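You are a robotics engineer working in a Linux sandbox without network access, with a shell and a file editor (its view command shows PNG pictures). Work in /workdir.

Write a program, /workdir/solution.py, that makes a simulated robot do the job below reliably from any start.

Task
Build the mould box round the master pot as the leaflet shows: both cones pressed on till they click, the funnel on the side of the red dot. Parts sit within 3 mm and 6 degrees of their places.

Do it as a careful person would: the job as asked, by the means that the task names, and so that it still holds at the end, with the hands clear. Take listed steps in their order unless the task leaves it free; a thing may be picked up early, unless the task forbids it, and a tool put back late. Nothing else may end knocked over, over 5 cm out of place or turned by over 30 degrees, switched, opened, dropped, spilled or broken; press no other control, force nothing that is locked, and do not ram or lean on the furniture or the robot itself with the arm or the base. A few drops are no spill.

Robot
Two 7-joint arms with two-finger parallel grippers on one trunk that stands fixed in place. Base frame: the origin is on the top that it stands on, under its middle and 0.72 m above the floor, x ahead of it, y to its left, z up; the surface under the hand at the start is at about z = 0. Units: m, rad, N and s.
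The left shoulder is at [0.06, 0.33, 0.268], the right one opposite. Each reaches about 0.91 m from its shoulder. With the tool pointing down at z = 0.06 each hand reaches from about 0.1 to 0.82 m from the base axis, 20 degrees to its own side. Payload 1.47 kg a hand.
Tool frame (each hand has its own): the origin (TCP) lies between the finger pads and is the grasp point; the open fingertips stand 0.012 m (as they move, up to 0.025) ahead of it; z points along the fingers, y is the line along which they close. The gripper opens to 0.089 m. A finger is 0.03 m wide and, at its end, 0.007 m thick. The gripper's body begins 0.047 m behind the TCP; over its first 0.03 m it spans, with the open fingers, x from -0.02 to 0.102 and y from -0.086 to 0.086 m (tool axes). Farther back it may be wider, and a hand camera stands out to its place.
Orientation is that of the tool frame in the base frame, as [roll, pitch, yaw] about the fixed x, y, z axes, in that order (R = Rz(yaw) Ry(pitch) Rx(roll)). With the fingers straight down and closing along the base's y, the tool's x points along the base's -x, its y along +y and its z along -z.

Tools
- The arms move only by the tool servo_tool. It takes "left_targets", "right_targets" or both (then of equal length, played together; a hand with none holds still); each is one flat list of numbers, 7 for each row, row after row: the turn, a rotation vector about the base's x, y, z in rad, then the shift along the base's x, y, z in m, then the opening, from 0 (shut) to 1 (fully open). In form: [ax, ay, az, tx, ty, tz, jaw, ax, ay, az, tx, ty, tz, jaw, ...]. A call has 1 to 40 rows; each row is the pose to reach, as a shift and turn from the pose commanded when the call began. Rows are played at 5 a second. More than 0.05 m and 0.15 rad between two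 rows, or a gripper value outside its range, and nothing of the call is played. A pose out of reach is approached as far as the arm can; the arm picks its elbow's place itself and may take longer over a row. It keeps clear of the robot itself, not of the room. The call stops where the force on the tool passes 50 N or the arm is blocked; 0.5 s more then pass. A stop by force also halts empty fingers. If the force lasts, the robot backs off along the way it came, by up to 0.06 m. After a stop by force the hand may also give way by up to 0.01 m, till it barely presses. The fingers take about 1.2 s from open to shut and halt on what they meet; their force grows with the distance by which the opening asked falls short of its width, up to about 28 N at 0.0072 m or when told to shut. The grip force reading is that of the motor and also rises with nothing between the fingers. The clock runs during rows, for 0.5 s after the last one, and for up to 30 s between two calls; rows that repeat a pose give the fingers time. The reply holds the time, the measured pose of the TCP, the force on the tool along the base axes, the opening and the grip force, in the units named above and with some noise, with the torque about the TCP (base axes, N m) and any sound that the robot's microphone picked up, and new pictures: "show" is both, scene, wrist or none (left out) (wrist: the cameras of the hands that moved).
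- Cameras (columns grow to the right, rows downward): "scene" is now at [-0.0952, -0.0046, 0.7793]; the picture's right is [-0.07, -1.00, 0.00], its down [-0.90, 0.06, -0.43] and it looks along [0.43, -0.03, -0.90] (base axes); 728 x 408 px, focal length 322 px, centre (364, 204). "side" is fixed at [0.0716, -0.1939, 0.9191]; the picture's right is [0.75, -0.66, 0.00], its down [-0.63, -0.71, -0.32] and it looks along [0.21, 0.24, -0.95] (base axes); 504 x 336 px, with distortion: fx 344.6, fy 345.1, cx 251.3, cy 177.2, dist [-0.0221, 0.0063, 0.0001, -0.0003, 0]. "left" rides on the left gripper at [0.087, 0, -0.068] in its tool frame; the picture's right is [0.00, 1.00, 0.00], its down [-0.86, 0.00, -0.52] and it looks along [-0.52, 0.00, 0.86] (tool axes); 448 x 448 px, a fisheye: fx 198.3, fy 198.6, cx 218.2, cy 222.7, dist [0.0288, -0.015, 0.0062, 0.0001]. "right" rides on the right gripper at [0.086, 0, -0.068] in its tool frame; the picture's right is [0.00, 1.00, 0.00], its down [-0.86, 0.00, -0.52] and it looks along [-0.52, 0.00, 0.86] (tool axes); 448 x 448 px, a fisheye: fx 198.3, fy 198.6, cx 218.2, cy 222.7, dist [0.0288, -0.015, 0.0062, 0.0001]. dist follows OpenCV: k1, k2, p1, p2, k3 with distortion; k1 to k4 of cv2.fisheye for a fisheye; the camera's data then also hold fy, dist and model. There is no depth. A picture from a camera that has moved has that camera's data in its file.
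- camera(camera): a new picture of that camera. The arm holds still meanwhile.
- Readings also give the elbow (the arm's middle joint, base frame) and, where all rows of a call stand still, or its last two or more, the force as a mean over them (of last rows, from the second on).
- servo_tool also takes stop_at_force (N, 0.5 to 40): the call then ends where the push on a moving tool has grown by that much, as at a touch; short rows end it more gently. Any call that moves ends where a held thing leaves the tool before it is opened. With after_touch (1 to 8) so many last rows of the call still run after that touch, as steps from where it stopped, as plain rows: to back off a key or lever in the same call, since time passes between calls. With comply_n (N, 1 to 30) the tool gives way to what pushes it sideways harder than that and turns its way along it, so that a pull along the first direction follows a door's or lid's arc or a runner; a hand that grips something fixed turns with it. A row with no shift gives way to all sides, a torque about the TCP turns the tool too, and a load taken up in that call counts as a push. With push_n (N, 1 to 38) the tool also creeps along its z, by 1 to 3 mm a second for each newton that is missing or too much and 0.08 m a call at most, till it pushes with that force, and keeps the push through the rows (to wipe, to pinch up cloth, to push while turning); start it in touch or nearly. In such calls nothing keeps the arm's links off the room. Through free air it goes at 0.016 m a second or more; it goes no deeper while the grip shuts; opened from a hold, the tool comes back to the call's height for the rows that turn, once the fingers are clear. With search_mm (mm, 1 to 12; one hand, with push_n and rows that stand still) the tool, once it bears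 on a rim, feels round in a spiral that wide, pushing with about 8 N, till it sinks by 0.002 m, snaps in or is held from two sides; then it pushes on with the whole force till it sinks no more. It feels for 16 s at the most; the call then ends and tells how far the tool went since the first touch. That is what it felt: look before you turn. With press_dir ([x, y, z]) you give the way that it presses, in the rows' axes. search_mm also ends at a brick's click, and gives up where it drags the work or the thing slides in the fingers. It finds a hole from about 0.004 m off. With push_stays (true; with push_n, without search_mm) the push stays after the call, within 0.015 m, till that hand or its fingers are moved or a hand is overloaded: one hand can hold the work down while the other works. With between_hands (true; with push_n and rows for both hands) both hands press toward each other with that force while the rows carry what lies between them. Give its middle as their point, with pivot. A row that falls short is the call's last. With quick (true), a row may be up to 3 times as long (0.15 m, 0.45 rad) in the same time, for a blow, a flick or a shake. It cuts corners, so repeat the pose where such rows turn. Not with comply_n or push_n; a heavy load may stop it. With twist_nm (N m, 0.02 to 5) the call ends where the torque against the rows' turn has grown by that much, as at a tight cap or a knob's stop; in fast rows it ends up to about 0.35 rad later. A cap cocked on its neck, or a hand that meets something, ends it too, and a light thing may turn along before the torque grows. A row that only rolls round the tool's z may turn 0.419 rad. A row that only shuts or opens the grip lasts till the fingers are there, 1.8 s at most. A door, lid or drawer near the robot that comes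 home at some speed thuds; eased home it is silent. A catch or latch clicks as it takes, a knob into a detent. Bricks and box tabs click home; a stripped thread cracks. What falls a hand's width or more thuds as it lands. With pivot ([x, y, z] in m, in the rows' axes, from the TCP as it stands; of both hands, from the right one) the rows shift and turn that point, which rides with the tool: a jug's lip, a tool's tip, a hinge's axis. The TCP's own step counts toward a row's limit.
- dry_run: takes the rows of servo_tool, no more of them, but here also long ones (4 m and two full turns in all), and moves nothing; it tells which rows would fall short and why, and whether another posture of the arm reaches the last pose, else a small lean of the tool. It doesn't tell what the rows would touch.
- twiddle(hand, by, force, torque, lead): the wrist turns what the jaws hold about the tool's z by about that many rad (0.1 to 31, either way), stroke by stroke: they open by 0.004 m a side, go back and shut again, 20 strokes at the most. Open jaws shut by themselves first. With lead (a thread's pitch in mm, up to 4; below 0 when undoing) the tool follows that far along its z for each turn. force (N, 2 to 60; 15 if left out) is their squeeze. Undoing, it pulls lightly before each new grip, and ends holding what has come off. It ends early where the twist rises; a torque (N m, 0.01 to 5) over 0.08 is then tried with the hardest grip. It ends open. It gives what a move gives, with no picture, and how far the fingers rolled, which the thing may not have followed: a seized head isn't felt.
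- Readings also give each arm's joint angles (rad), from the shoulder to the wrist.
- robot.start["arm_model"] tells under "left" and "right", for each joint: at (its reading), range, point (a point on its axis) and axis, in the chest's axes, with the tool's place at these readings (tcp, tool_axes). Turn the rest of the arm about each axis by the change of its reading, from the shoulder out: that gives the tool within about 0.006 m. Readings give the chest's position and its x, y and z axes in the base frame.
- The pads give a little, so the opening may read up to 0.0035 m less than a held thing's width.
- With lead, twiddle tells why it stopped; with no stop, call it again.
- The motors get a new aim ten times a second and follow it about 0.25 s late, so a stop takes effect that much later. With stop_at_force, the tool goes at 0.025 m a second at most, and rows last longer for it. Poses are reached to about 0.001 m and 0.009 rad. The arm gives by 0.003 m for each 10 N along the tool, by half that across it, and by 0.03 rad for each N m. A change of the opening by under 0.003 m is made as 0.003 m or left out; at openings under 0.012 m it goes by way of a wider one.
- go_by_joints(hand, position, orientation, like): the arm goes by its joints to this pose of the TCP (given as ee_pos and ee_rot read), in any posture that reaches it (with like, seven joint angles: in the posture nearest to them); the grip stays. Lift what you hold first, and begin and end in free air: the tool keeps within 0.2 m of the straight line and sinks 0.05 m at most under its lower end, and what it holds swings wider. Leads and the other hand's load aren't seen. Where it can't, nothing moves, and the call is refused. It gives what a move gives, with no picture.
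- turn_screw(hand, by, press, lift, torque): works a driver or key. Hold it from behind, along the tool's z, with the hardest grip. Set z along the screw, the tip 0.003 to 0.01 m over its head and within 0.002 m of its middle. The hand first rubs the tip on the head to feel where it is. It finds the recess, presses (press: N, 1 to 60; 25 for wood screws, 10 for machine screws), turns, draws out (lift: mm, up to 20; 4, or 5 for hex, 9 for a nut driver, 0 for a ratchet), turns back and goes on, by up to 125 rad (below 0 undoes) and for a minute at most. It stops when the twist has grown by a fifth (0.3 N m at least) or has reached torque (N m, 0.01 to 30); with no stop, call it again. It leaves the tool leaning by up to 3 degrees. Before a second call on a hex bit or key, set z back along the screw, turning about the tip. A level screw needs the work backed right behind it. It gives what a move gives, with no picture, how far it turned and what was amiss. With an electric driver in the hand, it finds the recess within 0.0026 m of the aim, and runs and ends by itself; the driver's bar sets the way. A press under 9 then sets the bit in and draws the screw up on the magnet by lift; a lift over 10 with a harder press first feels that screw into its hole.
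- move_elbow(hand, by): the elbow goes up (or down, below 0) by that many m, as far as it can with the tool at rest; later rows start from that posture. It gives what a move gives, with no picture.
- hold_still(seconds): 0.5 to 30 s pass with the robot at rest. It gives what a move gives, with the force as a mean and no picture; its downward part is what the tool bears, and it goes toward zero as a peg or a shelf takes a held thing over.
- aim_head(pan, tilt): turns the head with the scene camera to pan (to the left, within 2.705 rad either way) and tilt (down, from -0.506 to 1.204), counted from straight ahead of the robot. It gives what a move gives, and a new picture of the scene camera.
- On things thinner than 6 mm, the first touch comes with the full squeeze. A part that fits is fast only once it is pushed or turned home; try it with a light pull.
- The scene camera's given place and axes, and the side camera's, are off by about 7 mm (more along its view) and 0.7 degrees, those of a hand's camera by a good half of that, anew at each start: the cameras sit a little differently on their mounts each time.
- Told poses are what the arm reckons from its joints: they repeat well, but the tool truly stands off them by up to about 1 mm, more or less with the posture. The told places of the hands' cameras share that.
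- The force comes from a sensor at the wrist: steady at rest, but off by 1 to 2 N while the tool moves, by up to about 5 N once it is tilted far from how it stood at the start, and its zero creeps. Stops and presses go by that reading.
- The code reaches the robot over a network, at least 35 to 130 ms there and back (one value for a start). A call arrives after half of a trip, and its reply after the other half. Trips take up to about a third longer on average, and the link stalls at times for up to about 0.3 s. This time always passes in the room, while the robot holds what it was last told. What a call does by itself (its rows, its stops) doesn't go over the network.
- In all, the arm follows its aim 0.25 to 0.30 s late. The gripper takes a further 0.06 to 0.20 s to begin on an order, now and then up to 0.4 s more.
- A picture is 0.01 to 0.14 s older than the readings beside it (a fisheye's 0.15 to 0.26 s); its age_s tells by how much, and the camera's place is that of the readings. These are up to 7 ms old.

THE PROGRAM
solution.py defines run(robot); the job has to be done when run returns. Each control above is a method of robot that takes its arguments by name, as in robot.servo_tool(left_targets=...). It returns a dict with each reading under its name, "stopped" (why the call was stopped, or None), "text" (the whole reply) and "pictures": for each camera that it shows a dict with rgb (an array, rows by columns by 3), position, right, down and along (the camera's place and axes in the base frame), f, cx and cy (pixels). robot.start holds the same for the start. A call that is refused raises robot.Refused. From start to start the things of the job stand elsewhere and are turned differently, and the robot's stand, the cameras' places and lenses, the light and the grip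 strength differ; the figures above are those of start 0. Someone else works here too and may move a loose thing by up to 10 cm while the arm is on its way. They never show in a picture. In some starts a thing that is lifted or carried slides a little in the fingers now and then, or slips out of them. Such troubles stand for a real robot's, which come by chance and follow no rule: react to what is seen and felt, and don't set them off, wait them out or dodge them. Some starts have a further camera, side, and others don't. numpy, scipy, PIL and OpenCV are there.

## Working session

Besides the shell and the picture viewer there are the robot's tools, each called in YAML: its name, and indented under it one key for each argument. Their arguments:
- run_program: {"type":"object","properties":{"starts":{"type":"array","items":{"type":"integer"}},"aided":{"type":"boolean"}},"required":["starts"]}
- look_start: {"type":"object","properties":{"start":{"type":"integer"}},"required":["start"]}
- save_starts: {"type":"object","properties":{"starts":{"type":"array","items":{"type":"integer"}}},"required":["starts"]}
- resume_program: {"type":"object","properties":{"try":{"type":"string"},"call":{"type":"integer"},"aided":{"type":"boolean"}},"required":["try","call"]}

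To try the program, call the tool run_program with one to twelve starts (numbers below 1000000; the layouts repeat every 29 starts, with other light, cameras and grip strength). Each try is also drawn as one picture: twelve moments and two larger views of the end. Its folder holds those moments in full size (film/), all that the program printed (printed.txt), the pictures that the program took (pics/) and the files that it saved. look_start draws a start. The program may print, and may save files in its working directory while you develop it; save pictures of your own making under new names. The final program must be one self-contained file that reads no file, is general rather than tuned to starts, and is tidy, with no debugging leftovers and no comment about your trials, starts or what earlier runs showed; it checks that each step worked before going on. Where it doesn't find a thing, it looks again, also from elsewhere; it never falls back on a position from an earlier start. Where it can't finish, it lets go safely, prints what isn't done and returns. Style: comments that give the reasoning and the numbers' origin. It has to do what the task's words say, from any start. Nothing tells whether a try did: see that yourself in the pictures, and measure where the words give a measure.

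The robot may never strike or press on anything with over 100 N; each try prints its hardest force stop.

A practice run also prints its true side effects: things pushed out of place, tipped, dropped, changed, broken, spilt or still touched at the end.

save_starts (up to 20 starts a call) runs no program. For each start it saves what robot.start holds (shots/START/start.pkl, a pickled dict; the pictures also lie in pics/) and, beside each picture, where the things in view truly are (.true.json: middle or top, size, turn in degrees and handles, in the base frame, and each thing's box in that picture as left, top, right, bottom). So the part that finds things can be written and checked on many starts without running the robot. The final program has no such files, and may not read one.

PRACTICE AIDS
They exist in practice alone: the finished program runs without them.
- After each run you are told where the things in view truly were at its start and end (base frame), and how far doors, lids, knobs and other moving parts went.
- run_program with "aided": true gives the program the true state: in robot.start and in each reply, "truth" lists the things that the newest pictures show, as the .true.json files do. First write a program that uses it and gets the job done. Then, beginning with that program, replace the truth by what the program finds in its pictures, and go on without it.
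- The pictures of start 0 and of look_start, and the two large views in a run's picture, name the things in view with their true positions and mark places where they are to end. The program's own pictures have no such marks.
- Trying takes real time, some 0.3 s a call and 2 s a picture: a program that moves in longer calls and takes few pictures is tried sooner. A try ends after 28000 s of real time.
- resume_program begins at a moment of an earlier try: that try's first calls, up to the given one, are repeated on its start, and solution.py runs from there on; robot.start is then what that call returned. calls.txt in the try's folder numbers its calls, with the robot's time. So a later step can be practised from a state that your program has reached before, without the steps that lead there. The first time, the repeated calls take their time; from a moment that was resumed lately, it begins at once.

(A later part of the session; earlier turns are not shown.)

View /workdir/runs/068_start1012/film.png

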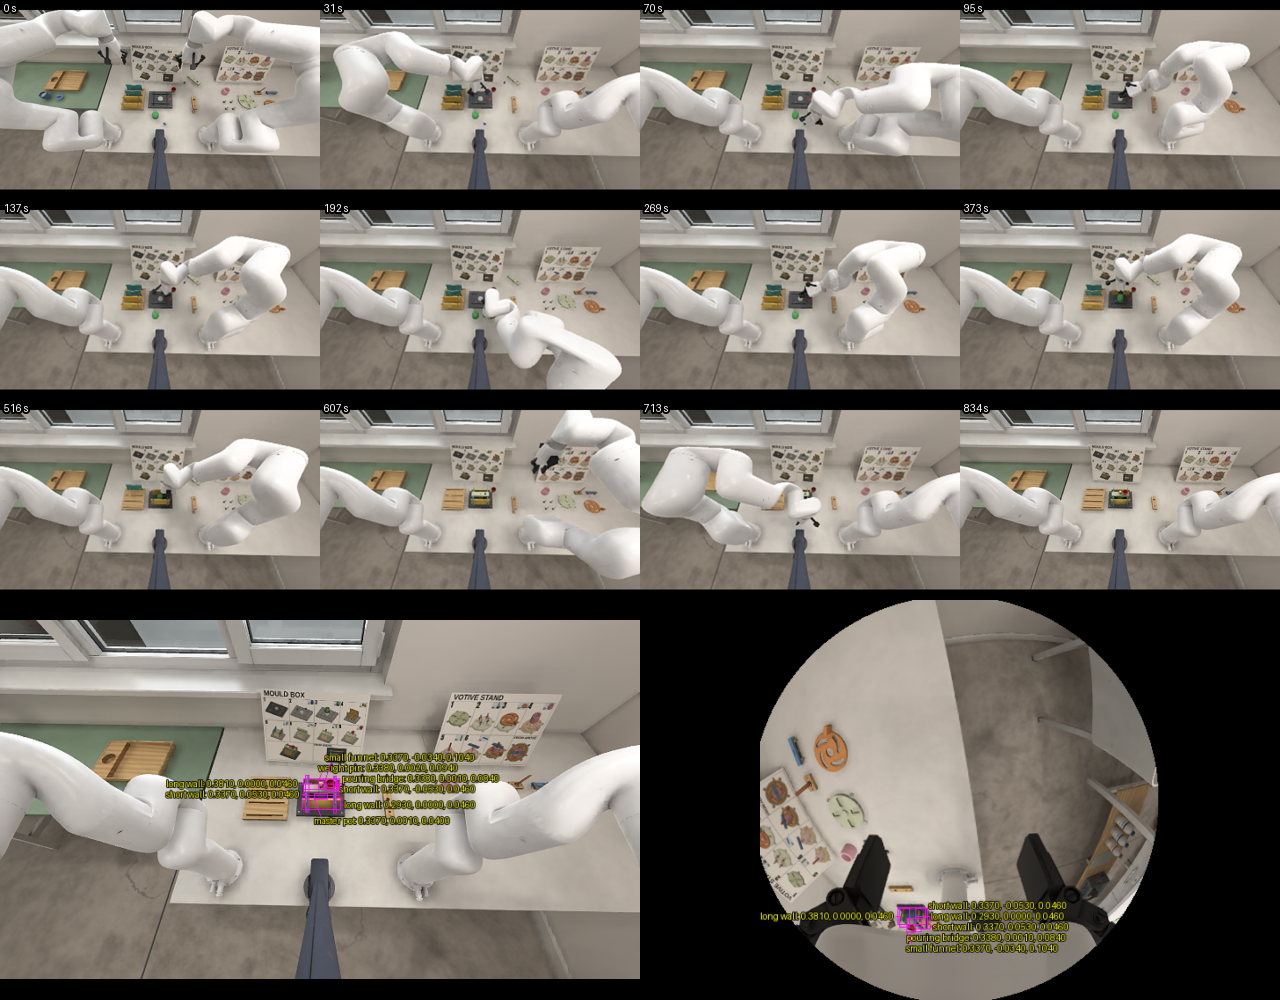

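```bash
cd /workdir && wc -l src/*.py && cat src/d_hands.py
```

```text
   374 src/a_geometry.py
   527 src/b_vision.py
   244 src/c_arm.py
   155 src/c_bench.py
   644 src/d_hands.py
   469 src/e_job.py
   167 src/z_debug.py
  2580 total


# --------------------------------------------------------------------------- ways to take a part

# Where the pads pinch a part: the point (x, z) between them, the part's axis along which they
# close, and the width there (mm).  First those with which it can be built in, then those that
# only serve to move it aside or to hand it over.
PINCHES = {CONE: ([(0, 10, "y", 15)], []),
           POT: ([(0, 24, "y", 51)], []),
           PIN: ([(0, 50, "y", 20)], [(0, 18, "y", 6.6), (0, 30, "z", 60)]),
           FUNNEL: ([(0, 36, "y", 40)], []),
           BRIDGE: ([(x, 16, "y", 34) for x in (0, 15, -15, 30, -30)],
                    [(x, z, "y", 34) for x in (45, -45, 58, -58) for z in (16, 22)]
                    + [(x, 16, "z", 16) for x in (20, -20)]),
           LONG_WALL: ([(x, 70, "y", 6) for x in (0, 15, -15, 28, -28, 40, -40, 54, -54)],
                       [(0, 14, "y", 6), (58, 20, "y", 6), (-58, 20, "y", 6)]
                       + [(x, 42, "z", 84) for x in (20, -20, 44, -44)]),
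           SHORT_WALL: ([(x, 64, "y", 6) for x in (0, 12, -12, 26, -26)],
                        [(0, 14, "y", 6), (49, 63, "y", 6), (-49, 63, "y", 6)]
                        + [(x, 42, "z", 84) for x in (28, -28, 44, -44)])}
# That point's place on the pads (along their x and back from the tip, mm) and the tilts of the
# tool (degrees, the best first), for a part that stands, or lies and is to be stood up.
STANDING = {CONE: (0, 4, [0, 15]), LONG_WALL: (0, 12, [0, 20, -15, 40, -30, 60]), SHORT_WALL: (0, 10, [0, 20, -15, 40])}
LYING = {CONE: (-10, 6, [-5, 0, 5]), PIN: (-7, 8, [-13, -7, 0, 7]), FUNNEL: (0, 9, [-10, 0, -20, 10]),
         POT: (0, 12, [-20, -10, -28])}
# To touch a part: the tool's tilt, and the place on the fingertips (mm along their x) that touches.
FINGERTIPS = [(0, 0), (0, 10), (0, -10), (30, -15), (55, -15)]
HEADINGS = np.arange(0, 360, 15) * DEG
SPARE = 16 * MM         # the open fingers leave this much more than a part's width
HOVER = 0.06            # from here a hand looks at the part before it goes down to it

Grasp = namedtuple("Grasp", "cost tool width opening")


def lies(pose):
    return abs(pose[2, 2]) < 0.7


def opening_to_leave(shape, width):
    """Beside the bridge, the long walls leave the fingers only half the usual room."""
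    return min(width + (SPARE / 2 if shape is BRIDGE else SPARE), FULL_OPENING)


def closing_lines(shape, pose, axis, anyhow):
    """The directions along which the fingers may close; a steep one would put a finger underneath."""
    if shape is CONE and anyhow:        # it is about as long as it is thick
        return map(level, HEADINGS)
    if shape.spun and axis == "y":
        lines = [pose[:3, :3] @ level(angle) for angle in HEADINGS]
    else:
        lines = [sign * pose[:3, "xyz".index(axis)] for sign in (1, -1)]
    return [line for line in lines if abs(line[2]) < (0.85 if not shape.spun else 0.3 if anyhow else 0.2)]


def grasps(shape, pose, floor, anyhow=False):
    """Ways to take a part as it rests; `anyhow` adds those with which it can't be built in."""
    best_pad, from_tip, tilts = (LYING if lies(pose) else STANDING).get(shape, (0, 9, [0, 20, -15, 40, -25, 55]))
    pinches, pads = PINCHES[shape][0], [best_pad]
    if anyhow:
        pinches, best_pad, tilts = pinches + PINCHES[shape][1], 0, [0, 25, -15, 45, -25, 60]
        pads = [0, 4, -4, 8, -8, 12, -12] if shape is CONE else [0, 6, -6, 11, -11]
    for x, z, axis, width in pinches:
        point, width = carry(pose, np.array([x, 0, z]) * MM), width * MM
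        for across in closing_lines(shape, pose, axis, anyhow):
            if shape is CONE and anyhow:
                width = np.ptp(carry(pose, shape.ridges[:, 0]) @ across)
            down = unit(across * across[2] - UP)
            square = from_axes(np.cross(across, down), across, down, point)
            for (rank, tilt), pad in itertools.product(enumerate(tilts), pads):
                tool = square @ frame(turn=(0, tilt * DEG, 0)) @ frame((-pad * MM, 0, from_tip * MM - tip_ahead(width)))
                cost = 0.5 * rank + abs(x) / 25 + abs(pad - best_pad) / 20 + 4 * abs(across[2])
                for spare, extra in ((SPARE, 0), (SPARE / 2, 1.5)):
                    opening = min(width + spare, FULL_OPENING)
                    tips = min(lowest_points(tool, gripper_boxes(gap)[:4]).min() for gap in (width, opening))
                    lift = max(0, floor + 1.5 * MM - tips) / -down[2]
                    if lift < (from_tip - 3 * shape.spun) * MM:     # the pads must pass a round part's middle
                        yield Grasp(cost + extra, backed(tool, lift), width, opening)


def takeovers(shape, giver, width):
    """The grasps, in a part's frame, that keep clear of a gripper that holds it."""
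    for grasp in sorted(grasps(shape, np.eye(4), -1), key=lambda grasp: grasp.cost):
        if grasp.opening > grasp.width + 0.9 * SPARE and all(
                gap_between((raised(grasp.tool, back), grasp.opening), (giver, width + 6 * MM)) > 3.5 * MM
                for back in (0, 0.015, 0.03, 0.05)):
            yield grasp


def all_round(pose):
    """A round part's pose at each heading."""
    return [turned(pose, UP * heading, pose[:3, 3]) for heading in HEADINGS]


# --------------------------------------------------------------------------- getting about

PASSING_ROOM = 0.012    # on the move the arm lags, and strays from its line by some millimetres
MEETING = np.array([0.33, 0, 0.24])     # where the hands meet: clear of trunk, box and leaflet


def stepped_out(tool):
    """A shoulder overhangs its pedestal: from below it, a hand has to come out level before it can rise."""
    return shifted(tool, 0.05 * unit((MEETING - tool[:3, 3]) * (1, 1, 0)))


class Mover:
    """Both arms, and how they get about among the things of the bench."""

    def __init__(self, robot):
        self.link = Link(robot)
        self.arms = [Arm(self.link, name) for name in ("left", "right")]
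        self.bench = Bench()

    def other(self, arm):
        return self.arms[arm is self.arms[0]]

    def is_clear(self, arm, tool, opening, load, things):
        """Whether an arm may pass through a pose."""
        bodies = [(tool, gripper_boxes(opening))] + ([(tool @ load.held, load.shape.box)] if load else [])
        return (all(self.bench.gaps(*body, things).min() >= PASSING_ROOM for body in bodies)
                and self.forearm_has_room(tool, arm.posture(tool, sunk=True)))

    def forearm_has_room(self, tool, posture):
        """Behind a leaning tool, the forearm comes down among the things of the table."""
        if not leans(tool):
            return True
        *_, bend, roll = posture
        forearm = tool @ spot(z=-WRIST_BEHIND, yaw=roll) @ frame((-WRIST_LINK, 0, 0), (0, bend, 0))
        things = [thing for thing in self.bench.things() if thing[0] is not COLUMN]
        return self.bench.gaps(forearm, FOREARM_BOXES, things).min() >= PASSING_ROOM

    def approach(self, arm, path, tool):
        """Follow a path to above a pose; tells whether the forearm lets the arm go on down to it."""
        arm.follow(path)
        # With the wrist bent backward, a higher elbow would only bring the wrist lower.
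        if not self.forearm_has_room(tool, arm.wrist_joints) and arm.wrist_joints[1] > 0:
            trace("ELBOW", arm.reading("elbow"), arm.reading("joint angles"))  #DBG
            self.link.call("move_elbow", hand=arm.name, by=UPPER_ARM)
            trace("   now", arm.reading("elbow"), arm.reading("joint angles"))  #DBG
        if not self.forearm_has_room(tool, arm.wrist_joints): trace("ELBOW no room", arm.reading("joint angles"))  #DBG
        return self.forearm_has_room(tool, arm.wrist_joints)

    def leg(self, arm, start, end, opening, load, things):
        """A clear way between two poses, as low as may be: up, round the shoulder, down; or None.

        At a height of 0.36 m even a hanging wall clears the leaflet, the tallest thing here.
        """
        lowest = max(start[2, 3], end[2, 3])
        for height in np.arange(lowest, max(lowest, 0.36) + 0.01, 0.025):
            first, last = (raised(pose, height - pose[2, 3]) for pose in (start, end))
            arc = arm.swing(first, last)
            if all(self.is_clear(arm, pose, opening, load, things) for pose in arc):
                # The corners are repeated, as the arm lags and would cut them.
                return [*line(start, first), first, *arc, last, *line(last, end)]
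        return None

    def routes(self, arm, start, end, opening, load, things):
        """Clear ways to a pose, the easiest first.

        A wrist that leans while it swings can pass through its straight posture and flip, so
        it may stay upright on the way.  Cramped places are best reached low, from out in front.
        """
        low, high = sorted((start, end), key=lambda pose: pose[2, 3])
        choices = [[]]
        for height in [high[2, 3] + 0.02, 0.2] if load and high[2, 3] < 0.16 else [0.2]:
            front = np.array([0.32, 0.1 * arm.side, height])
            choices += [[shifted(low, front - low[:3, 3])], [tool_pose(front, -0.7 * arm.side)]]
        if arm.strain(low) > 1:
            choices.append([stepped_out(low)])
        steep = [upright(pose) for pose in (start, end) if leans(pose)]
        if steep:
            choices += [steep, steep[:1], steep[1:]][:2 * len(steep) - 1]

        def cost(corners):
            arc = [pose for pair in zip(corners, corners[1:]) for pose in arm.swing(*pair)]
            height = max(corner[2, 3] for corner in corners) if load else 0     # a load may fall
            return max(map(arm.strain, arc[::2])) + 0.03 * len(arc) + 15 * height

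        for corners in sorted(([start, *vias, end] for vias in choices), key=cost):
            legs = [self.leg(arm, *pair, opening, load, things) for pair in zip(corners, corners[1:])]
            if all(legs) and all(self.is_clear(arm, via, opening, load, things) for via in corners[1:-1]):
                if load and load.width: trace(f"   route vias {len(corners) - 2} rows {sum(map(len, legs))} top {max(pose[2, 3] for pose in sum(legs, [])):.3f}")  #DBG
                yield sum(legs, [])

    def way_to(self, arm, end, opening, things, *then):
        """A clear path to a pose from which the arm could also follow some further paths, or None."""
        return next((path for path in self.routes(arm, arm.pose, end, opening, arm.load, things)
                     if arm.reaches(path, *then)), None)

    def park(self, arm):
        if arm.is_near(arm.park):
            return
        if not arm.is_near(arm.ready):
            path = self.way_to(arm, arm.ready, arm.opening, self.bench.things())
            if path:
                arm.follow(path)
            else:
                self.feel_way_out(arm)
        trace("park", arm.name, arm.reading("joint angles"))  #DBG
        arm.go_plainly(arm.park)

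    def feel_way_out(self, arm):
        """With no clear path known, rise by touch to where the arm may go by its joints."""
        for _ in range(3):
            trace("WAYOUT", show(arm.pose))  #DBG
            arm.feel(raised(arm.pose, max(0, 0.33 - arm.pose[2, 3])), 10, 5 * MM)
            if arm.pose[2, 3] > 0.2:
                return
            arm.feel(stepped_out(arm.pose), 4, 5 * MM)
        raise Trouble(f"the {arm.name} arm has no clear way out")

    def call_up(self, arm):
        """Have an arm ready for work, in a plain posture."""
        if not arm.load and arm.is_wound_up():
            trace("unwind", arm.name, arm.reading("joint angles"))  #DBG
            self.park(arm)
        if arm.is_near(arm.park):
            arm.go_plainly(arm.ready)

    def make_way(self, arm):
        """One arm works at a time."""
        self.park(self.other(arm))
        self.call_up(arm)

    def effort(self, arm, tool):
        """The cost of a pose to an arm: its strain, and a little for the way there."""
        here, there = arm.polar(arm.pose), arm.polar(tool)
        return arm.strain(tool) + 0.2 * abs(here[3] - there[3]) + 1.5 * apart(arm.pose, tool)[0]

    def go_to_best(self, arms, tools, hover, opening, costs=0):
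        """Go to above the best of some tool poses; returns the arm and that pose's index."""
        things = self.bench.things()
        costs = np.add(costs, [self.bench.crowding(tool, opening, things) for tool in tools])
        options = [(self.effort(arm, tool) + costs[k], k, arm) for arm in arms for k, tool in enumerate(tools)]
        roomy = ((k, arm) for cost, k, arm in sorted(options, key=lambda option: option[0])
                 if cost < np.inf and self.forearm_has_room(tools[k], arm.posture(tools[k])))
        for k, arm in itertools.islice(roomy, 24):
            self.make_way(arm)
            above = raised(tools[k], hover)
            path = self.way_to(arm, above, opening, things, line(above, tools[k]))
            if path:
                arm.jaw = arm.jaw if arm.load else opening / FULL_OPENING
                if self.approach(arm, path, tools[k]):
                    return arm, k
        raise Trouble("no clear pose is in reach")

    def go_to_see(self, arms, point, height, ahead, headings):
        """Bring a camera to a height over a point and so far ahead of it; returns the arm.

        Where that is cramped, it may be higher, farther back, or tilted to look straight down.
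        """
        tools, costs = [], []
        for heading, more, back, tilt in itertools.product(headings, (0, 0.04, 0.08), (0, 0.05), (0, 30)):
            tool = tool_pose(point + UP * (height + more) + level(heading) * (ahead - back), heading, tilt * DEG)
            tools.append(tool @ frame(-HAND_CAMERA[:3, 3]))
            costs.append(more * 50 + back * 40 + tilt / 20)
        return self.go_to_best(arms, tools, 0, FULL_OPENING, costs)[0]

    def go_over(self, point, height):
        return self.go_to_see(self.arms, point, height, 0.02, HEADINGS[::2])

    def look(self, arm):
        view = arm.look()
        self.bench.survey(view)
        trace_view(self, view)  #DBG
        return view

    def look_round(self, arms, point, height):
        """Pictures of a point from three sides, or as many as can be reached."""
        views, bearing = [], azimuth(point - arms[0].shoulder)
        for roll, rise in ((1.7, 0), (0, 0.05), (-1.7, 0)):
            with contextlib.suppress(Trouble):
                headings = bearing + roll + np.array([0, 0.3, -0.3])
                views.append(self.go_to_see(arms, point, height + rise, 0.066, headings).look())
        return views


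# --------------------------------------------------------------------------- finding parts

class Finder(Mover):
    """Finds a part and makes sure how it lies."""

    def __init__(self, robot):
        super().__init__(robot)
        self.mirages = []       # places where a close look showed no such part
< truncated lines 293-402 >
..."
        bench, others = self.bench, self.bench.things(without=thing)
        # A long part may lie across the gap between plate and rack.
        floors = {bench.floor_under(point) for point in (thing.centre, *carry(thing.pose, thing.shape.box[0]))}
        picks = [(grasp.cost + room + self.effort(arm, grasp.tool), arm, grasp)
                 for floor in floors for grasp in grasps(thing.shape, thing.pose, floor, anyhow)
                 for room in [self.room_for(grasp, thing)] if room < np.inf for arm in self.arms]
        picks.sort(key=lambda pick: pick[0])
        trace(f"   {len(picks)} picks")  #DBG
        if not goals:
            return ((cost, arm, grasp, None) for cost, arm, grasp in picks[:200]
                    if any(takeovers(thing.shape, inverse(thing.pose) @ grasp.tool, grasp.width)))
        options, rooms = [], {}
        for (cost, arm, grasp), goal in itertools.product(picks[:80], goals):
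            place = goal @ inverse(thing.pose) @ grasp.tool
            key = arm, np.round(place, 3).tobytes()
            if key not in rooms:        # from below, the camera would not see the seat
                opening = opening_to_leave(thing.shape, grasp.width)
                rooms[key] = np.inf if place[2, 0] < -0.5 else bench.crowding(place, opening, others)
                rooms[key] += arm.strain(place) if rooms[key] < np.inf else 0
            if rooms[key] < np.inf:
                options.append((cost + rooms[key] + 0.1 * apart(grasp.tool, place)[1], arm, grasp, place))
        return sorted(options, key=lambda option: option[0])

    def plan(self, thing, goals, anyhow):
        """The best way to take a thing: the arm, the grasp, and the path to above it; or None.

        The robot is asked about the whole errand, as the way to one pose decides the posture
        in which the arm goes on to the next.
        """
        things, others = self.bench.things(), self.bench.things(without=thing)
        refused = []
        for _, arm, grasp, place in self.options(thing, goals, anyhow):
            ends = [tool for tool in (grasp.tool, place) if tool is not None]
            # Near a pose that was refused, only an easier one is worth asking about.
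            if (any(other is arm and (apart(pose, tool) < (0.015, 0.25)).all() and arm.strain(tool) > strain - 0.2
                    for other, pose, strain in refused for tool in ends)
                    or not all(self.forearm_has_room(tool, arm.posture(tool)) for tool in ends)):
                continue
            self.make_way(arm)
            above = backed(grasp.tool, HOVER)
            dip = line(above, grasp.tool), line(grasp.tool, raised(above, 0.04))
            free = all(self.bench.crowding(backed(grasp.tool, back), grasp.opening, things) < np.inf
                       for back in (0.01, 0.025, HOVER))
            path = free and self.way_to(arm, above, grasp.opening, things, *dip)
            if path and (place is None or any(
                    arm.reaches(path, *dip, onward, line(onward[-1], place))
                    for onward in self.routes(arm, dip[1][-1], raised(place, HOVER), grasp.width,
                                              Load(thing.shape, inverse(grasp.tool) @ thing.pose, 0), others))):
                trace(f"plan {arm.name} pick {show(grasp.tool)} open {grasp.opening * 1000:.0f} place {show(place)} refused {len(refused)}")  #DBG
                return arm, grasp, path
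            pose = place if path else grasp.tool
            refused.append((arm, pose, arm.strain(pose)))
            if len(refused) > 60:
                break
        trace(f"no plan: refused {len(refused)}")  #DBG
        return None

    def take(self, thing, goals, anyhow=False):
        """Pick a thing up in a way that suits one of the goal poses; returns the arm, or None if there is none."""
        plan = self.plan(thing, goals, anyhow)
        if not plan:
            return None
        arm, grasp, path = plan
        arm.jaw = grasp.opening / FULL_OPENING
        self.failed.append(grasp.tool)      # till it has worked
        if not self.approach(arm, path, grasp.tool):
            raise Trouble("the forearm has no room")
        tool = self.failed[-1] = self.refine(arm, thing) @ grasp.tool
        thing.grade, self.handled = GLIMPSED, thing.shape       # a grasp that fails may move it
        arm.move(backed(tool, HOVER))
        self.close_on(arm, thing, grasp._replace(tool=tool), backed(tool, 3 * MM))
        self.failed.pop()
        arm.move(backed(arm.pose, 0.04), 0.015)
        return arm

    def refine(self, arm, thing):
        """Measure a thing from just above its grasp; returns the correction of its pose."""
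        view, shape, before = arm.look(), thing.shape, thing.pose
        if shape in WALLS:      # in the rack it may lean a little
            freedom = dict(shift=(0.003, 0.003, 0.001 if lies(before) else 0.0003), turn=(0.02, 0.003, 0.02),
                           axes=before[:3, :3])
        else:
            freedom = dict(shift=(0.003, 0.003, 0), turn=(0, 0, 0.01))
        fit = fit_free([view], shape, before, reaches=[7, 4, 3, 2 if shape in WALLS else 3],
                       others=self.bench.round_about(shape, without=thing), **freedom)
        trace_fit("found", fit)  #DBG
        if fit.merit < FAIR_FIT or fit.count < 12:
            thing.grade = GLIMPSED
        thing.pose = fit.pose
        self.bench.survey(view)
        if thing.grade < SURE or thing not in self.bench.loose or apart(fit.pose, before)[1] > 1:
            raise Trouble("it is not as it was")
        return fit.pose @ inverse(before)

    def close_on(self, arm, thing, grasp, near):
        """Feel the way to a grasp, by way of a pose near it, and shut the fingers on the thing.

        The force reading is off by up to 2 N on the move, so 3 N is the lightest sure touch.
        """
        if not arm.feel(near, 4, 5 * MM):
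            arm.settle(near)
            arm.feel(grasp.tool, 3)
        if apart(arm.pose, grasp.tool)[0] > 3 * MM:     # any shorter, and the pads only nip a small part
            raise Trouble("the fingers touched something on the way to it")
        arm.grip(0)
        trace(f"gripped {arm.opening * 1000:.1f} of {grasp.width * 1000:.0f}; off {np.round((arm.pose - grasp.tool)[:3, 3] * 1000, 1)} F {arm.reading('force')}")  #DBG
        # The pads give by up to 3.5 mm, and a cone that is taken askew turns straight.
        least = (15 * MM if thing.shape is CONE else grasp.width) - 4.5 * MM
        if not least < arm.opening < grasp.width + 2.5 * MM:
            arm.grip(grasp.opening)
            raise Trouble("the fingers did not close on it")
        held = inverse(arm.pose) @ thing.pose
        held[1, 3] -= carry(inverse(arm.pose), grasp.tool[:3, 3])[1]      # the fingers centre what they take
        arm.load = Load(thing.shape, held, arm.opening)
        self.bench.loose = [other for other in self.bench.loose if other is not thing]

    def bring(self, arm, goals, hover, costs=0):
        """Carry the load to above the best of its goal poses, which is returned."""
        tools = [goal @ inverse(arm.load.held) for goal in goals]
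        return goals[self.go_to_best([arm], tools, hover, opening_to_leave(arm.load.shape, arm.opening), costs)[1]]

    def let_go(self, arm, pose):
        """Leave the load at a pose and rise from it; returns it as a loose thing."""
        thing, arm.load = Loose(arm.load.shape, pose), None
        self.bench.loose.append(thing)
        arm.grip(opening_to_leave(thing.shape, arm.opening))
        arm.move(backed(arm.pose, 0.025), 0.01)
        arm.move(raised(arm.pose, HOVER - 0.025))
        return thing

    def put_down(self, arm, goals, costs=0):
        """Set the load down gently at one of some poses."""
        goal = self.bring(arm, goals, 0.02, costs)
        arm.feel(raised(goal @ inverse(arm.load.held), -2 * MM), 2, 2 * MM)
        trace("put down", np.round((arm.pose @ arm.load.held - goal)[:3, 3] * 1000, 1))  #DBG
        self.let_go(arm, goal)
        self.look(arm)

    def free_spot(self, shape, pose, without=None):
        """A part's pose, at each heading, where the table has the most room and both arms reach well."""
        bench, centre = self.bench, carry(pose, colour_centre(shape))
        points = np.vstack([carry(place, other.skin[::3]) for other, place in bench.things(without)])
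        spots = grid_on((0, bench.plate[1, 3], 0), level(0), level(np.pi / 2), ((0.16, 0.5), (-0.38, 0.1)), 0.02)
        spots = spots[norm(spots - centre) > 0.03]
        room = np.minimum(cKDTree(points[:, :2]).query(spots[:, :2])[0], shape.radius + 0.06)
        target = spots[(room - 0.1 * norm(spots - (0.33, 0, 0))).argmax()]
        pose = shifted(pose, target - (*centre[:2], carry(pose, shape.ridges[:, 0])[:, 2].min()))
        return [turned(pose, UP * heading, target) for heading in HEADINGS]

    def move_aside(self, thing):
        """Put a thing that can't be taken properly where, and turned so, that it can."""
        poses = self.free_spot(thing.shape, thing.pose, thing)
        others = self.bench.things(without=thing)
        costs = [min((grasp.cost + self.bench.crowding(grasp.tool, grasp.opening, others)
                      + min(arm.strain(grasp.tool) for arm in self.arms)
                      for grasp in grasps(thing.shape, pose, 0) if grasp.tool[:3, 0] @ pose[:3, 2] > -0.7),
                     default=0) for pose in poses]
        goals = [pose for pose, cost in zip(poses, costs) if cost <= min(costs) + 1]
        arm = self.take(thing, goals, anyhow=True)
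        if arm:
            self.put_down(arm, goals)
        return bool(arm)

    def touch(self, point, onward, others):
        """Lay the shut fingertips on a point, so that a shift onward clears some things; returns the arm."""
        tools, costs = [], []
        for heading, (tilt, pad) in itertools.product(HEADINGS, FINGERTIPS):
            tools.append(tool_pose(point + UP * 3 * MM, heading, tilt * DEG) @ frame((-pad * MM, 0, -tip_ahead(0))))
            costs.append(tilt / 30 + abs(pad) / 15 + self.bench.crowding(shifted(tools[-1], onward), 0, others))
        arm, k = self.go_to_best(self.arms, tools, 0.04, 0, costs)
        arm.feel(raised(tools[k], -8 * MM), 2, MM)
        trace("TOUCH", arm.name, show(tools[k]), np.round((arm.pose - tools[k])[:3, 3] * 1000, 1), arm.reading("force"))  #DBG
        return arm

    def drag(self, thing):
        """Draw a thing that can't be taken 5 cm out into the open, under the fingertips."""
        others, skin = self.bench.things(without=thing), carry(thing.pose, thing.shape.skin)
        points = np.vstack([carry(place, other.skin) for other, place in others])
        obstacles = cKDTree(points[points[:, 2] > skin[:, 2].min() + 3 * MM])

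        def room(shift):
            return sum(obstacles.query(skin + share * shift)[0].min() for share in (0.25, 0.5, 1))

        shift = max((0.05 * level(heading) for heading in HEADINGS),
                    key=lambda shift: room(shift) - 0.2 * norm(thing.centre + shift - MEETING))
        if room(shift) < room(0) + 5 * MM:
            raise Trouble("no way to take it was found")
        top = skin[skin[:, 2] > skin[:, 2].max() - MM]
        arm = self.touch(top[norm(top - top.mean(0)).argmin()], shift, others)
        thing.pose, thing.grade, self.handled = shifted(thing.pose, shift), GLIMPSED, thing.shape
        self.bench.tumbled.add(thing.shape)
        arm.play(line(arm.pose, shifted(arm.pose, shift), 5 * MM), push_n=4, press_dir=[0, 0, -1])
        trace("DRAGGED", np.round(shift * 1000), arm.reading("force"))  #DBG
        arm.aim = None      # the push has changed the commanded pose
        arm.move(raised(arm.pose, HOVER))
        arm.grip(FULL_OPENING)
        self.look(arm)

    def meetings(self, giver, goals):
        """(the giver's pose, the part's pose, the taker's grasp in the part's frame), the best first."""
        taker, (shape, held, width), things = self.other(giver), giver.load, self.bench.things()
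        takes = []
        for grasp in itertools.islice(takeovers(shape, inverse(held), width), 12):
            opening = opening_to_leave(shape, grasp.width)
            takes.append((grasp.cost + min(taker.strain(goal @ grasp.tool)
                                           + self.bench.crowding(goal @ grasp.tool, opening, things)
                                           for goal in goals), grasp))
        options = []
        for heading, tilt, roll in itertools.product(HEADINGS, (0, 45, 90), (0, 45, -45, 90, -90)):
            giving = tool_pose(MEETING, heading, tilt * DEG) @ frame(turn=(roll * DEG, 0, 0))
            strain = giver.strain(giving)
            if (strain > 2 or giving[1, 2] * giver.side > 0.1
                    or not self.is_clear(giver, giving, width, giver.load, things)):
                continue
            for cost, grasp in takes:       # each hand comes from its own side, and not from below
                taking = giving @ held @ grasp.tool
                if taking[1, 2] * taker.side < 0.1 and taking[2, 2] < 0.2:
                    cost += strain + taker.strain(taking) + giving[2, 2] + taking[2, 2]
                    options.append((cost, giving, giving @ held, grasp))
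        return [option[1:] for option in sorted(options, key=lambda option: option[0]) if option[0] < np.inf]

    def hand_over(self, giver, goals):
        """Pass the load to the other hand, which takes it the right way up; returns that arm."""
        taker, shape, things = self.other(giver), giver.load.shape, self.bench.things()
        for giving, pose, grasp in self.meetings(giver, goals)[:24]:
            path = self.way_to(giver, giving, giver.opening, things)
            if not path:
                continue
            giver.follow(path)
            self.call_up(taker)
            before = pose @ raised(grasp.tool, 0.08)
            path = self.way_to(taker, before, grasp.opening, [*things, (shape, pose)], line(before, pose @ grasp.tool))
            if path:
                break
        else:
            raise Trouble("the hands can't meet")
        trace("meeting", show(giving), show(pose @ grasp.tool))  #DBG
        taker.jaw = grasp.opening / FULL_OPENING
        taker.follow(path)
        fit = fit_free([giver.look(), taker.look()], shape, pose, 0.003, 0.05, [10, 6, 4, 3])
        trace_fit("handed", fit)  #DBG
        pose = fit.pose if fit.merit > FAIR_FIT and apart(fit.pose, pose)[1] < 1 else pose
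        taker.move(pose @ raised(grasp.tool, 0.05))
        self.close_on(taker, Loose(shape, pose), grasp._replace(tool=pose @ grasp.tool),
                      pose @ raised(grasp.tool, 3 * MM))
        giver.load = None
        giver.grip(giver.opening + SPARE)
        giver.move(giver.pose @ spot(z=-0.05), 0.01)
        giver.move(giver.pose @ spot(z=-0.05))
        return taker
```

```bash
cd /workdir && cat src/c_bench.py; head -c 6000 runs/067_start250/printed.txt
```

```text
# --------------------------------------------------------------------------- the map

# How well a loose thing is known: as a patch of colour, by a fit, or by a fit from above.
# From the side, a lying cone can have the outline of a standing one.
GLIMPSED, FITTED, SURE = range(3)


class Loose:
    """A loose thing as last seen."""

    def __init__(self, shape, pose, grade=GLIMPSED):
        self.shape, self.pose, self.grade = shape, pose, grade

    @property
    def centre(self):
        return carry(self.pose, colour_centre(self.shape))


KIT = {LONG_WALL: 2, SHORT_WALL: 2, POT: 1, BRIDGE: 1, FUNNEL: 1, CONE: 2, PIN: 1, HOLDER: 1}
# Things that show a part's colour too, if only as a fringe.
ALIKE = {PIN: (RACK, LONG_WALL), HOLDER: (RACK, LONG_WALL, PIN), BRIDGE: (POT, *WALLS),
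         LONG_WALL: (PIN,), SHORT_WALL: (POT,)}
# The fingers and their ribs are steered by close measurement and may pass nearer than the rest.
LEEWAY = np.array([5, 5, 3, 3] + [0] * 9) * MM
LEAST_ROOM = 5.5 * MM   # the map's error of 2 to 3 mm, and about half the pitch of an obstacle's points
SILL = 0.37             # the room's wall is 0.42 m behind the plate's middle; its sill juts out


class Bench:
    """What is known of the table: the fixed things, the parts built in, the loose things."""

    def __init__(self):
        self.plate = self.rack = self.leaflet = None
        self.built = {}         # by step: (shape, its pose in the plate's frame)
        self.loose = []
        self.tumbled = set()    # the shapes of which one may lie in any way at all

    def on_plate(self):
        """What stands on the plate, in its frame."""
        return [(BOSS, np.eye(4)), *((PEG, peg) for peg in PEGS), *self.built.values()]

    @property
    def braced(self):
        """The long walls can lean in their grooves till a short one is slotted across them."""
        return any(shape is SHORT_WALL for shape, _ in self.built.values())

    def things(self, without=None):
        """Everything as (shape, pose)."""
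        things = [(COLUMN, spot(x, y)) for x, y in ((0, 0), (0.06, 0.33), (0.06, -0.33))]
        if self.plate is not None:
            things += [(PLATE, self.plate), *((shape, self.plate @ seat) for shape, seat in self.on_plate())]
        if self.rack is not None:
            things.append((RACK, self.rack))
        if self.leaflet is not None:
            things.append((LEAFLET, self.leaflet @ LEAFLET_SHEET))
        return things + [(thing.shape, thing.pose) for thing in self.loose if thing is not without]

    def of(self, shape):
        return [thing for thing in self.loose if thing.shape is shape]

    def free_slots(self, shape):
        """The poses in the rack's empty slots for a wall."""
        slots = [self.rack @ slot for wall, slot in RACK_SLOTS if wall is shape]
        return [slot for slot in slots
                if all(apart(thing.pose, slot)[0] > 0.02 or thing.grade < SURE for thing in self.of(shape))]

    def gaps(self, pose, boxes, things):
        """How far each of some boxes is from the table, the room's wall and the things."""
        gaps, back = np.minimum(lowest_points(pose, boxes), AMPLE), inverse(pose)
        if self.plate is not None:
            gaps = np.minimum(gaps, self.plate[0, 3] + SILL + lowest_points(pose, boxes, level(np.pi)))
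        for shape, place in things:
            if box_distances(boxes, carry(back @ place, shape.middle)).min() < shape.radius + AMPLE:
                gaps = np.minimum(gaps, clearances(inverse(place) @ pose, boxes, shape.skin))
        return gaps

    def crowding(self, tool, opening, things):
        """A cost that grows as the gripper nears things: 0 with room to spare, inf without room."""
        room = self.gaps(tool, gripper_boxes(opening), things) + LEEWAY
        return np.inf if room.min() < LEAST_ROOM else np.maximum(1 - room / 0.014, 0).sum() * 2

    def floor_under(self, point):
        """The height of the level surface at a point: table, plate, boss or rack."""
        levels = [shape.high[2] for shape, pose in ((PLATE, self.plate), (BOSS, self.plate), (RACK, self.rack))
                  if pose is not None and (np.abs(carry(inverse(pose), point)[:2]) < shape.high[:2]).all()]
        return max(levels, default=0.0)

    def blobs(self, view, shape):
        """The patches of a part's colour that nothing well known accounts for."""
        known = [thing for thing in self.things() if thing[0] in (LEAFLET, *ALIKE.get(shape, ()))]
        known += [(other, self.plate @ seat) for other, seat in (RED_DOT, *self.built.values())
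                  if other.tint == shape.tint]
        known += [(shape, thing.pose) for thing in self.of(shape) if thing.grade == SURE]
        height = carry(resting(shape, RESTS[shape][0], 0), colour_centre(shape))[2]
        blobs = view.blobs(shape.tint, height, *np.array(AREAS[shape]) * 1e-4, known)
        # Beyond these bounds lie the floor, the neighbouring kit and the side table.
        return [blob for blob in blobs
                if abs(blob[:, 1].mean() - self.plate[1, 3]) < 0.47 and -0.03 < blob[:, 0].mean() < 0.75]

    def survey(self, view):
        """Bring the loose things up to date with a picture."""
        for shape, count in KIT.items():
            if shape in WALLS and shape not in self.tumbled:
                continue
            self.loose = [thing for thing in self.loose if not (thing.shape is shape and self.misses(view, thing))]
            vague = [thing for thing in self.loose if thing.grade == GLIMPSED]      # these may be 3 cm off
            for blob in sorted(self.blobs(view, shape), key=len):
                new = self.sighting(view, shape, blob)
                same = [old for old in self.of(shape) if old.grade < SURE and norm(new.centre - old.centre)
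                        < max(shape.radius * 0.6, 0.03 if old in vague and new.grade > GLIMPSED else 0.014)]
                if all(new.grade >= old.grade for old in same):
                    self.loose = [thing for thing in self.loose if thing not in same] + [new]
            # With all parts of a kind accounted for, older fits and mere glimpses are mistakes.
            count -= sum(other is shape for other, _ in self.built.values())
            ranked = sorted(self.of(shape)[::-1], key=lambda thing: -thing.grade)
            if sum(thing.grade > GLIMPSED for thing in ranked) >= count:
                self.loose = [thing for thing in self.loose if thing not in ranked[count:]]

    def sighting(self, view, shape, blob):
        """Fit a patch that is near and well inside the picture; just note any other."""
        pixels = view.pixels(blob)
        floor = self.floor_under(view.on_level(pixels.mean(0), 0.025))
        pose = resting(shape, RESTS[shape][0], main_axis(blob), floor)
        centre = carry(pose, colour_centre(shape))
        glimpse = Loose(shape, shifted(pose, view.on_level(pixels.mean(0), centre[2]) - centre))
        ring = glimpse.centre + 0.7 * shape.radius * np.array([level(k * np.pi / 4) for k in range(8)])
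        if (shape in WALLS or view.bend is None or not view.shows(ring).all()
                or norm(glimpse.centre - view.eye) > 0.15 + 4 * shape.radius):
            return glimpse
        fit = identify(view, shape, blob, floor, self.round_about(shape))
        if fit.merit < POOR_FIT:
            return glimpse
        steep = unit(view.eye - glimpse.centre)[2] > np.cos(22 * DEG)
        if steep: trace_fit("sure", fit)  #DBG
        sure = steep and fit.merit > GOOD_FIT and shape not in self.tumbled
        return Loose(shape, fit.pose, SURE if sure else FITTED)

    def round_about(self, shape, without=None):
        """Everything but the loose things that might be the very part that is being looked for."""
        doubtful = [thing.pose for thing in self.loose
                    if thing.grade == GLIMPSED or thing.shape is shape and thing.grade < SURE]
        return [thing for thing in self.things(without) if not any(thing[1] is pose for pose in doubtful)]

    def misses(self, view, thing):
        """Whether a close picture gives a clear sight of a thing's place, and hardly of its colour."""
        if view.bend is None or norm(thing.centre - view.eye) > 0.3:
            return False
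        skin = thing.shape.skin[coloured(thing.shape, thing.shape.skin)]
        points = carry(thing.pose, 0.7 * skin[::len(skin) // 40 + 1] + 0.3 * colour_centre(thing.shape))
        clear = view.shows(points)
        for shape, pose in self.things(without=thing):
            clear &= ~shape.blocks(carry(inverse(pose), view.eye), carry(inverse(pose), points))
        return clear.mean() > 0.5 and view.sample(view.mask(thing.shape.tint), points[None, clear]).mean() < 0.15
Stopped at the second cone: no clear pose is in reach.
Not in place: the second cone, the pot, the first long wall, the second long wall, the first short wall, the second short wall, the bridge, the weight pin, the funnel.
finished, real 495s
```

```bash
cd /workdir && cat src/c_arm.py; grep -n "COLUMN" src/*.py; ls exp | tail -40
```

```text
# --------------------------------------------------------------------------- the arms

class Trouble(Exception):
    """Something did not go as planned; the message says what."""


# A picture with nothing usable in it can leave the sums without data: that is trouble too.
MISHAPS = (Trouble, ArithmeticError, IndexError, ValueError, cv2.error)


class Link:
    """The robot and its latest readings."""

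    def __init__(self, robot):
        self.robot, self.readings = robot, dict(robot.start)
        self.clicked = False        # a cone was heard to snap on, and not to pop off since
        self.popped = False         # one was heard to pop off, and none to snap on since

    def call(self, control, **arguments):
        try:
            reply = getattr(self.robot, control)(**arguments)
        except self.robot.Refused as refusal:
            raise Trouble(f"{control} was refused ({refusal})") from refusal
        if control != "dry_run":
            self.readings.update(reply)
        heard = str(reply.get("heard"))
        if "snap" in heard or "pop" in heard:
            self.clicked, self.popped = "snap" in heard, "snap" not in heard
        trace_call(self, control, arguments, reply)  #DBG
        return reply

    def picture(self, camera):
        return self.call("camera", camera=camera)["pictures"][camera]


ROW_SHIFT, ROW_TURN, MOST_ROWS = 0.04, 0.125, 40     # a row may make 0.05 m and 0.15 rad at most
HAND_CAMERA = frame((0.0865, 0, -0.068), (0, -31.1 * DEG, 0)) @ spot(yaw=np.pi / 2)     # as described
# From the arm model: shoulder to elbow to wrist, the angle of the forearm's axis to that line,
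# and the way on from the wrist, first across the tool's z and then along it, to the TCP.
UPPER_ARM, FOREARM, FOREARM_CRANK, WRIST_LINK, WRIST_BEHIND = 0.298, 0.351, 12.7 * DEG, 0.076, 0.247
# The forearm from the wrist back, with y along the wrist's hinge: first its fork, then its tube.
FOREARM_BOXES = np.array([((-45, -90, -130), (45, 90, 45)), ((-50, -50, -350), (50, 50, -130))]) * MM
GRIPPER_CORNERS = np.array([(0, 40, -15), (0, -40, -15), (55, 0, -75)]) * MM     # fingers and camera

# A held part: its pose in the tool frame, and the fingers' opening when they took it.
Load = namedtuple("Load", "shape held width")


def line(start, end, shift=ROW_SHIFT, turn=ROW_TURN):
    """Poses from just after `start` to `end`, a row apart."""
    count = max(1, int(np.ceil((apart(start, end) / (shift, turn)).max())))
    return [between(start, end, (k + 1) / count) for k in range(count)]


class Arm:
    """One arm, moved by absolute poses, with its fingers and its camera."""

    def __init__(self, link, name):
        self.link, self.name = link, name
        self.side = 1 if name == "left" else -1
        self.shoulder = np.array([0.06, 0.33 * self.side, 0.268])
        # Parked, the arm points outward: above everything on the table, out of the scene
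        # camera's way, and with its elbow and its shoulder's housing turned from the work.
        self.park = tool_pose((-0.03, 0.84 * self.side, 0.34), 1.75 * self.side)
        self.ready = tool_pose((0.36, 0.33 * self.side, 0.33), 0)       # straight ahead of the shoulder
        self.mount = HAND_CAMERA
        self.jaw = 1.0
        self.aim = None         # the pose last commanded, unless a stop has replaced it
        self.load = None

    def reading(self, key):
        return np.array(self.link.readings[f"{self.name}_{key}"], float)

    @property
    def pose(self):
        return frame(self.reading("ee_pos"), Rotation.from_euler("xyz", self.reading("ee_rot")).as_rotvec())

    @property
    def opening(self):
        return float(self.reading("opening"))

    @property
    def wrist_joints(self):
        """Twist, bend and roll, counted as `posture` counts them; the right arm mirrors the left."""
        return self.reading("joint angles")[4:] * (-self.side, 1, self.side)

    @property
    def is_pressing(self):
        return self.aim is not None and apart(self.aim, self.pose)[0] > 2 * MM

    def rows(self, base, path):
        """The servo's flat list; turns beyond half a turn carry on without a jump."""
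        rows, last = [], np.zeros(3)
        for pose in path:
            turn = turn_between(base, pose)
            last = min(turn, turn - 2 * np.pi * unit(turn), key=lambda choice: norm(choice - last))
            rows += [*last, *(pose[:3, 3] - base[:3, 3]), self.jaw]
        return {f"{self.name}_targets": [float(number) for number in rows]}

    def play(self, path, **options):
        """Follow poses that are a row apart; returns why it stopped, if it did.

        No call turns as far as half a turn, where a rotation vector would jump.
        """
        base = self.pose
        if self.is_pressing:
            # Rows count from the commanded pose, which lies deeper while the tool presses.
            base, path = self.aim, line(self.aim, path[0]) + path[1:]
        while path:
            count = sum(1 for _ in itertools.takewhile(lambda pose: apart(base, pose)[1] < 2.8, path[:MOST_ROWS]))
            reply = self.link.call("servo_tool", **self.rows(base, path[:count]), **options)
            base, path = path[count - 1], path[count:]
            stopped = reply["stopped"] or ("out of reach" if "out of reach" in reply["text"] else None)
            self.aim = None if stopped else base
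            # The thinnest part is 6 mm thick: half of that tells that it is gone or has swung round.
            if self.load and (abs(self.opening - self.load.width) > 3 * MM or "left the tool" in str(stopped)):
                raise Trouble("it slipped")
            if stopped:
                return stopped
        return None

    def follow(self, path):
        """Move through free air, where any stop is a mishap."""
        stopped = self.play(path)
        if apart(self.pose, path[-1])[0] > (0.003 if stopped else 0.01):
            raise Trouble(f"the {self.name} arm did not get there ({stopped})")

    def move(self, target, shift=ROW_SHIFT):
        self.follow(line(self.pose, target, shift))

    def settle(self, target):
        """Friction leaves the arm up to a millimetre off, as its readings show: make that up."""
        for _ in range(3):
            if (apart(self.pose, target) < (0.3 * MM, 0.003)).all():
                break
            self.move(target)

    def feel(self, target, force, shift=3 * MM):
        """Move slowly till the target or a touch; tells whether it touched."""
        return bool(self.play(line(self.pose, target, shift), stop_at_force=force))

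    def grip(self, opening):
        """Open or shut.  Pressure is taken off first, or the freed tool would spring ahead."""
        if self.is_pressing:
            self.play([self.pose] * 2)
        self.jaw = float(np.clip(opening / FULL_OPENING, 0, 1))
        self.play([self.pose] * 2)

    def look(self):
        """A picture from this hand; it waits a moment, as pictures are up to 0.26 s old."""
        self.play([self.pose])
        trace_look(self)  #DBG
        return View(self.link.picture(self.name), self.pose, self.mount, self.opening)

    def reaches(self, *legs):
        """Ask the robot whether it could follow some paths in turn from where it stands."""
        stride = sum(map(len, legs)) // (MOST_ROWS - len(legs)) + 1
        path = [pose for leg in legs for pose in leg[::-stride][::-1]]
        try:
            return "every row is in reach" in self.link.call("dry_run", **self.rows(self.pose, path))["text"]
        except Trouble:
            return False

    def is_wound_up(self):
        """Whether the servo has let the elbow sink aside or flipped the wrist."""
        upper_twist, (twist, bend, _) = self.reading("joint angles")[2], self.wrist_joints
        return abs(upper_twist) > 1.1 or abs(twist - self.posture(self.pose)[1]) > 1.2 or bend < 0.1

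    def is_near(self, pose):
        return apart(self.pose, pose)[0] < 0.02

    def go_plainly(self, pose):
        """Go by the joints to a pose with the fingers down, into the posture with the elbow straight up.

        The servo would share such a wide swing between two joints, and so twist the elbow aside.
        """
        self.aim = None
        self.link.call("go_by_joints", hand=self.name, position=pose[:3, 3].tolist(),
                       orientation=Rotation.from_matrix(pose[:3, :3]).as_euler("xyz").tolist(),
                       like=[-self.side * float(self.polar(pose)[1]), -0.2, 0, 1.9, 0, 1.4, 0])
        if not self.is_near(pose):
            raise Trouble(f"the {self.name} arm was stopped on its way")

    def polar(self, tool):
        """A tool pose as radius and bearing from the shoulder, height, roll, and two leans.

        The roll is the heading less the bearing.  It is about what the last joint has to
        give, so a move that changes it evenly never winds that joint past its stop.
        """
        offset, heading = tool[:3, 3] - self.shoulder, azimuth(upright(tool)[:3, 0])
        return np.array([norm(offset[:2]), azimuth(offset), tool[2, 3], wrap(heading - azimuth(offset)),
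                         *carry(spot(yaw=-heading), lean_turn(tool))[:2]])

    def swing(self, start, end):
        """Poses a row apart on an arc round the shoulder, flattened toward the room's wall."""
        first, last = self.polar(start), self.polar(end)
        if apart(start, self.pose)[1] < 1e-6:       # near half a turn, only the joint tells which way round
            joint = self.wrist_joints[2]
            first[3] = joint + wrap(first[3] - joint)
        poses = []
        for radius, bearing, height, roll, *lean in np.linspace(first, last, 60):
            position = self.shoulder * (1, 1, 0) + radius * level(bearing) + UP * height
            position[0] = min(position[0], max(start[0, 3], end[0, 3], 0.42))
            poses.append(spot(*position, bearing + roll) @ frame(turn=(*lean, 0)) @ FINGERS_DOWN)
        rows = np.cumsum([0] + [(apart(*pair) / (ROW_SHIFT, ROW_TURN)).max() for pair in zip(poses, poses[1:])])
        marks = np.interp(np.linspace(0, rows[-1], int(rows[-1]) + 2)[1:], rows, np.arange(60))
        return [between(poses[int(mark)], poses[min(int(mark) + 1, 59)], mark % 1) for mark in marks]

    def posture(self, tool, sunk=False):
        """The arm with its elbow up: the wrist's place from the shoulder, and the last three joints.

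        Left to the servo, the elbow is `sunk` to where the tool leans, which spares the wrist its twist.
        """
        fingers = tool[:3, 2]
        up = -fingers if sunk else UP
        wrist = last_joint = carry(tool, -UP * WRIST_BEHIND) - self.shoulder
        for _ in range(3):
            reach, out = norm(wrist), unit(wrist)
            cosine = (reach ** 2 + FOREARM ** 2 - UPPER_ARM ** 2) / (2 * reach * FOREARM)
            dip = np.arccos(np.clip(cosine, -1, 1)) + FOREARM_CRANK
            forearm = out * np.cos(dip) - unit(up - (up @ out) * out) * np.sin(dip)
            wrist = last_joint - WRIST_LINK * unit(forearm - (forearm @ fingers) * fingers)
        hinge, elbow = unit(np.cross(forearm, fingers)), unit(np.cross(up, out))
        twist = np.arctan2(np.cross(elbow, hinge) @ forearm, elbow @ hinge)
        return wrist, twist, np.arccos(np.clip(forearm @ fingers, -1, 1)), azimuth(forearm @ tool[:3, :3])

    def strain(self, tool):
        """How awkward a pose is: 0 is easy, from 3 on it is hardly reached.

        The wrist can be 0.63 m from the shoulder at most, its joints end at about 3 rad, and it
        flips when straight.  The robot keeps a wrist 0.2 m from the axes of both pedestals, a
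        gripper 0.11 m, and both of them 0.1 m from the trunk's.
        """
        wrist, twist, bend, roll = self.posture(tool)
        own, other = self.shoulder[:2], self.shoulder[:2] * (1, -1)
        hand, joint = carry(tool, GRIPPER_CORNERS)[:, :2], carry(tool, -UP * WRIST_BEHIND)[:2]
        excess = [(norm(wrist) - 0.59) / 0.015, (abs(twist) - 1.6) / 0.3, (abs(roll) - 2.2) / 0.4,
                  (0.45 - bend) / 0.15, (bend - 2.1) / 0.15,
                  (0.25 - norm(joint - own)) / 0.016, (0.26 - norm(own + wrist[:2] - other)) / 0.02,
                  (0.135 - min(norm(hand - own).min(), norm(hand - other).min())) / 0.008,
                  (0.115 - norm(hand).min()) / 0.01, (0.15 - norm(joint)) / 0.015]
        return np.maximum(excess, 0).sum()
src/a_geometry.py:296:COLUMN = Shape([(50, 0), (50, 400)], None)          # the trunk, or an arm's pedestal
src/c_bench.py:51:        things = [(COLUMN, spot(x, y)) for x, y in ((0, 0), (0.06, 0.33), (0.06, -0.33))]
src/d_hands.py:128:        things = [thing for thing in self.bench.things() if thing[0] is not COLUMN]
src/z_debug.py:48:    things = [thing for thing in builder.bench.things() if thing[0] is not COLUMN]
d1.py
d2.py
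d3.py
d4.py
d5.py
e1.py
e2.py
e3.py
e4.py
e5.py
e6.py
e7.py
e8.py
e9.py
full.py
m1.py
peek.py
plan.py
press.py
r1.py
r2.py
r3.py
r4.py
r5.py
regrip.py
room.py
w1.py
```

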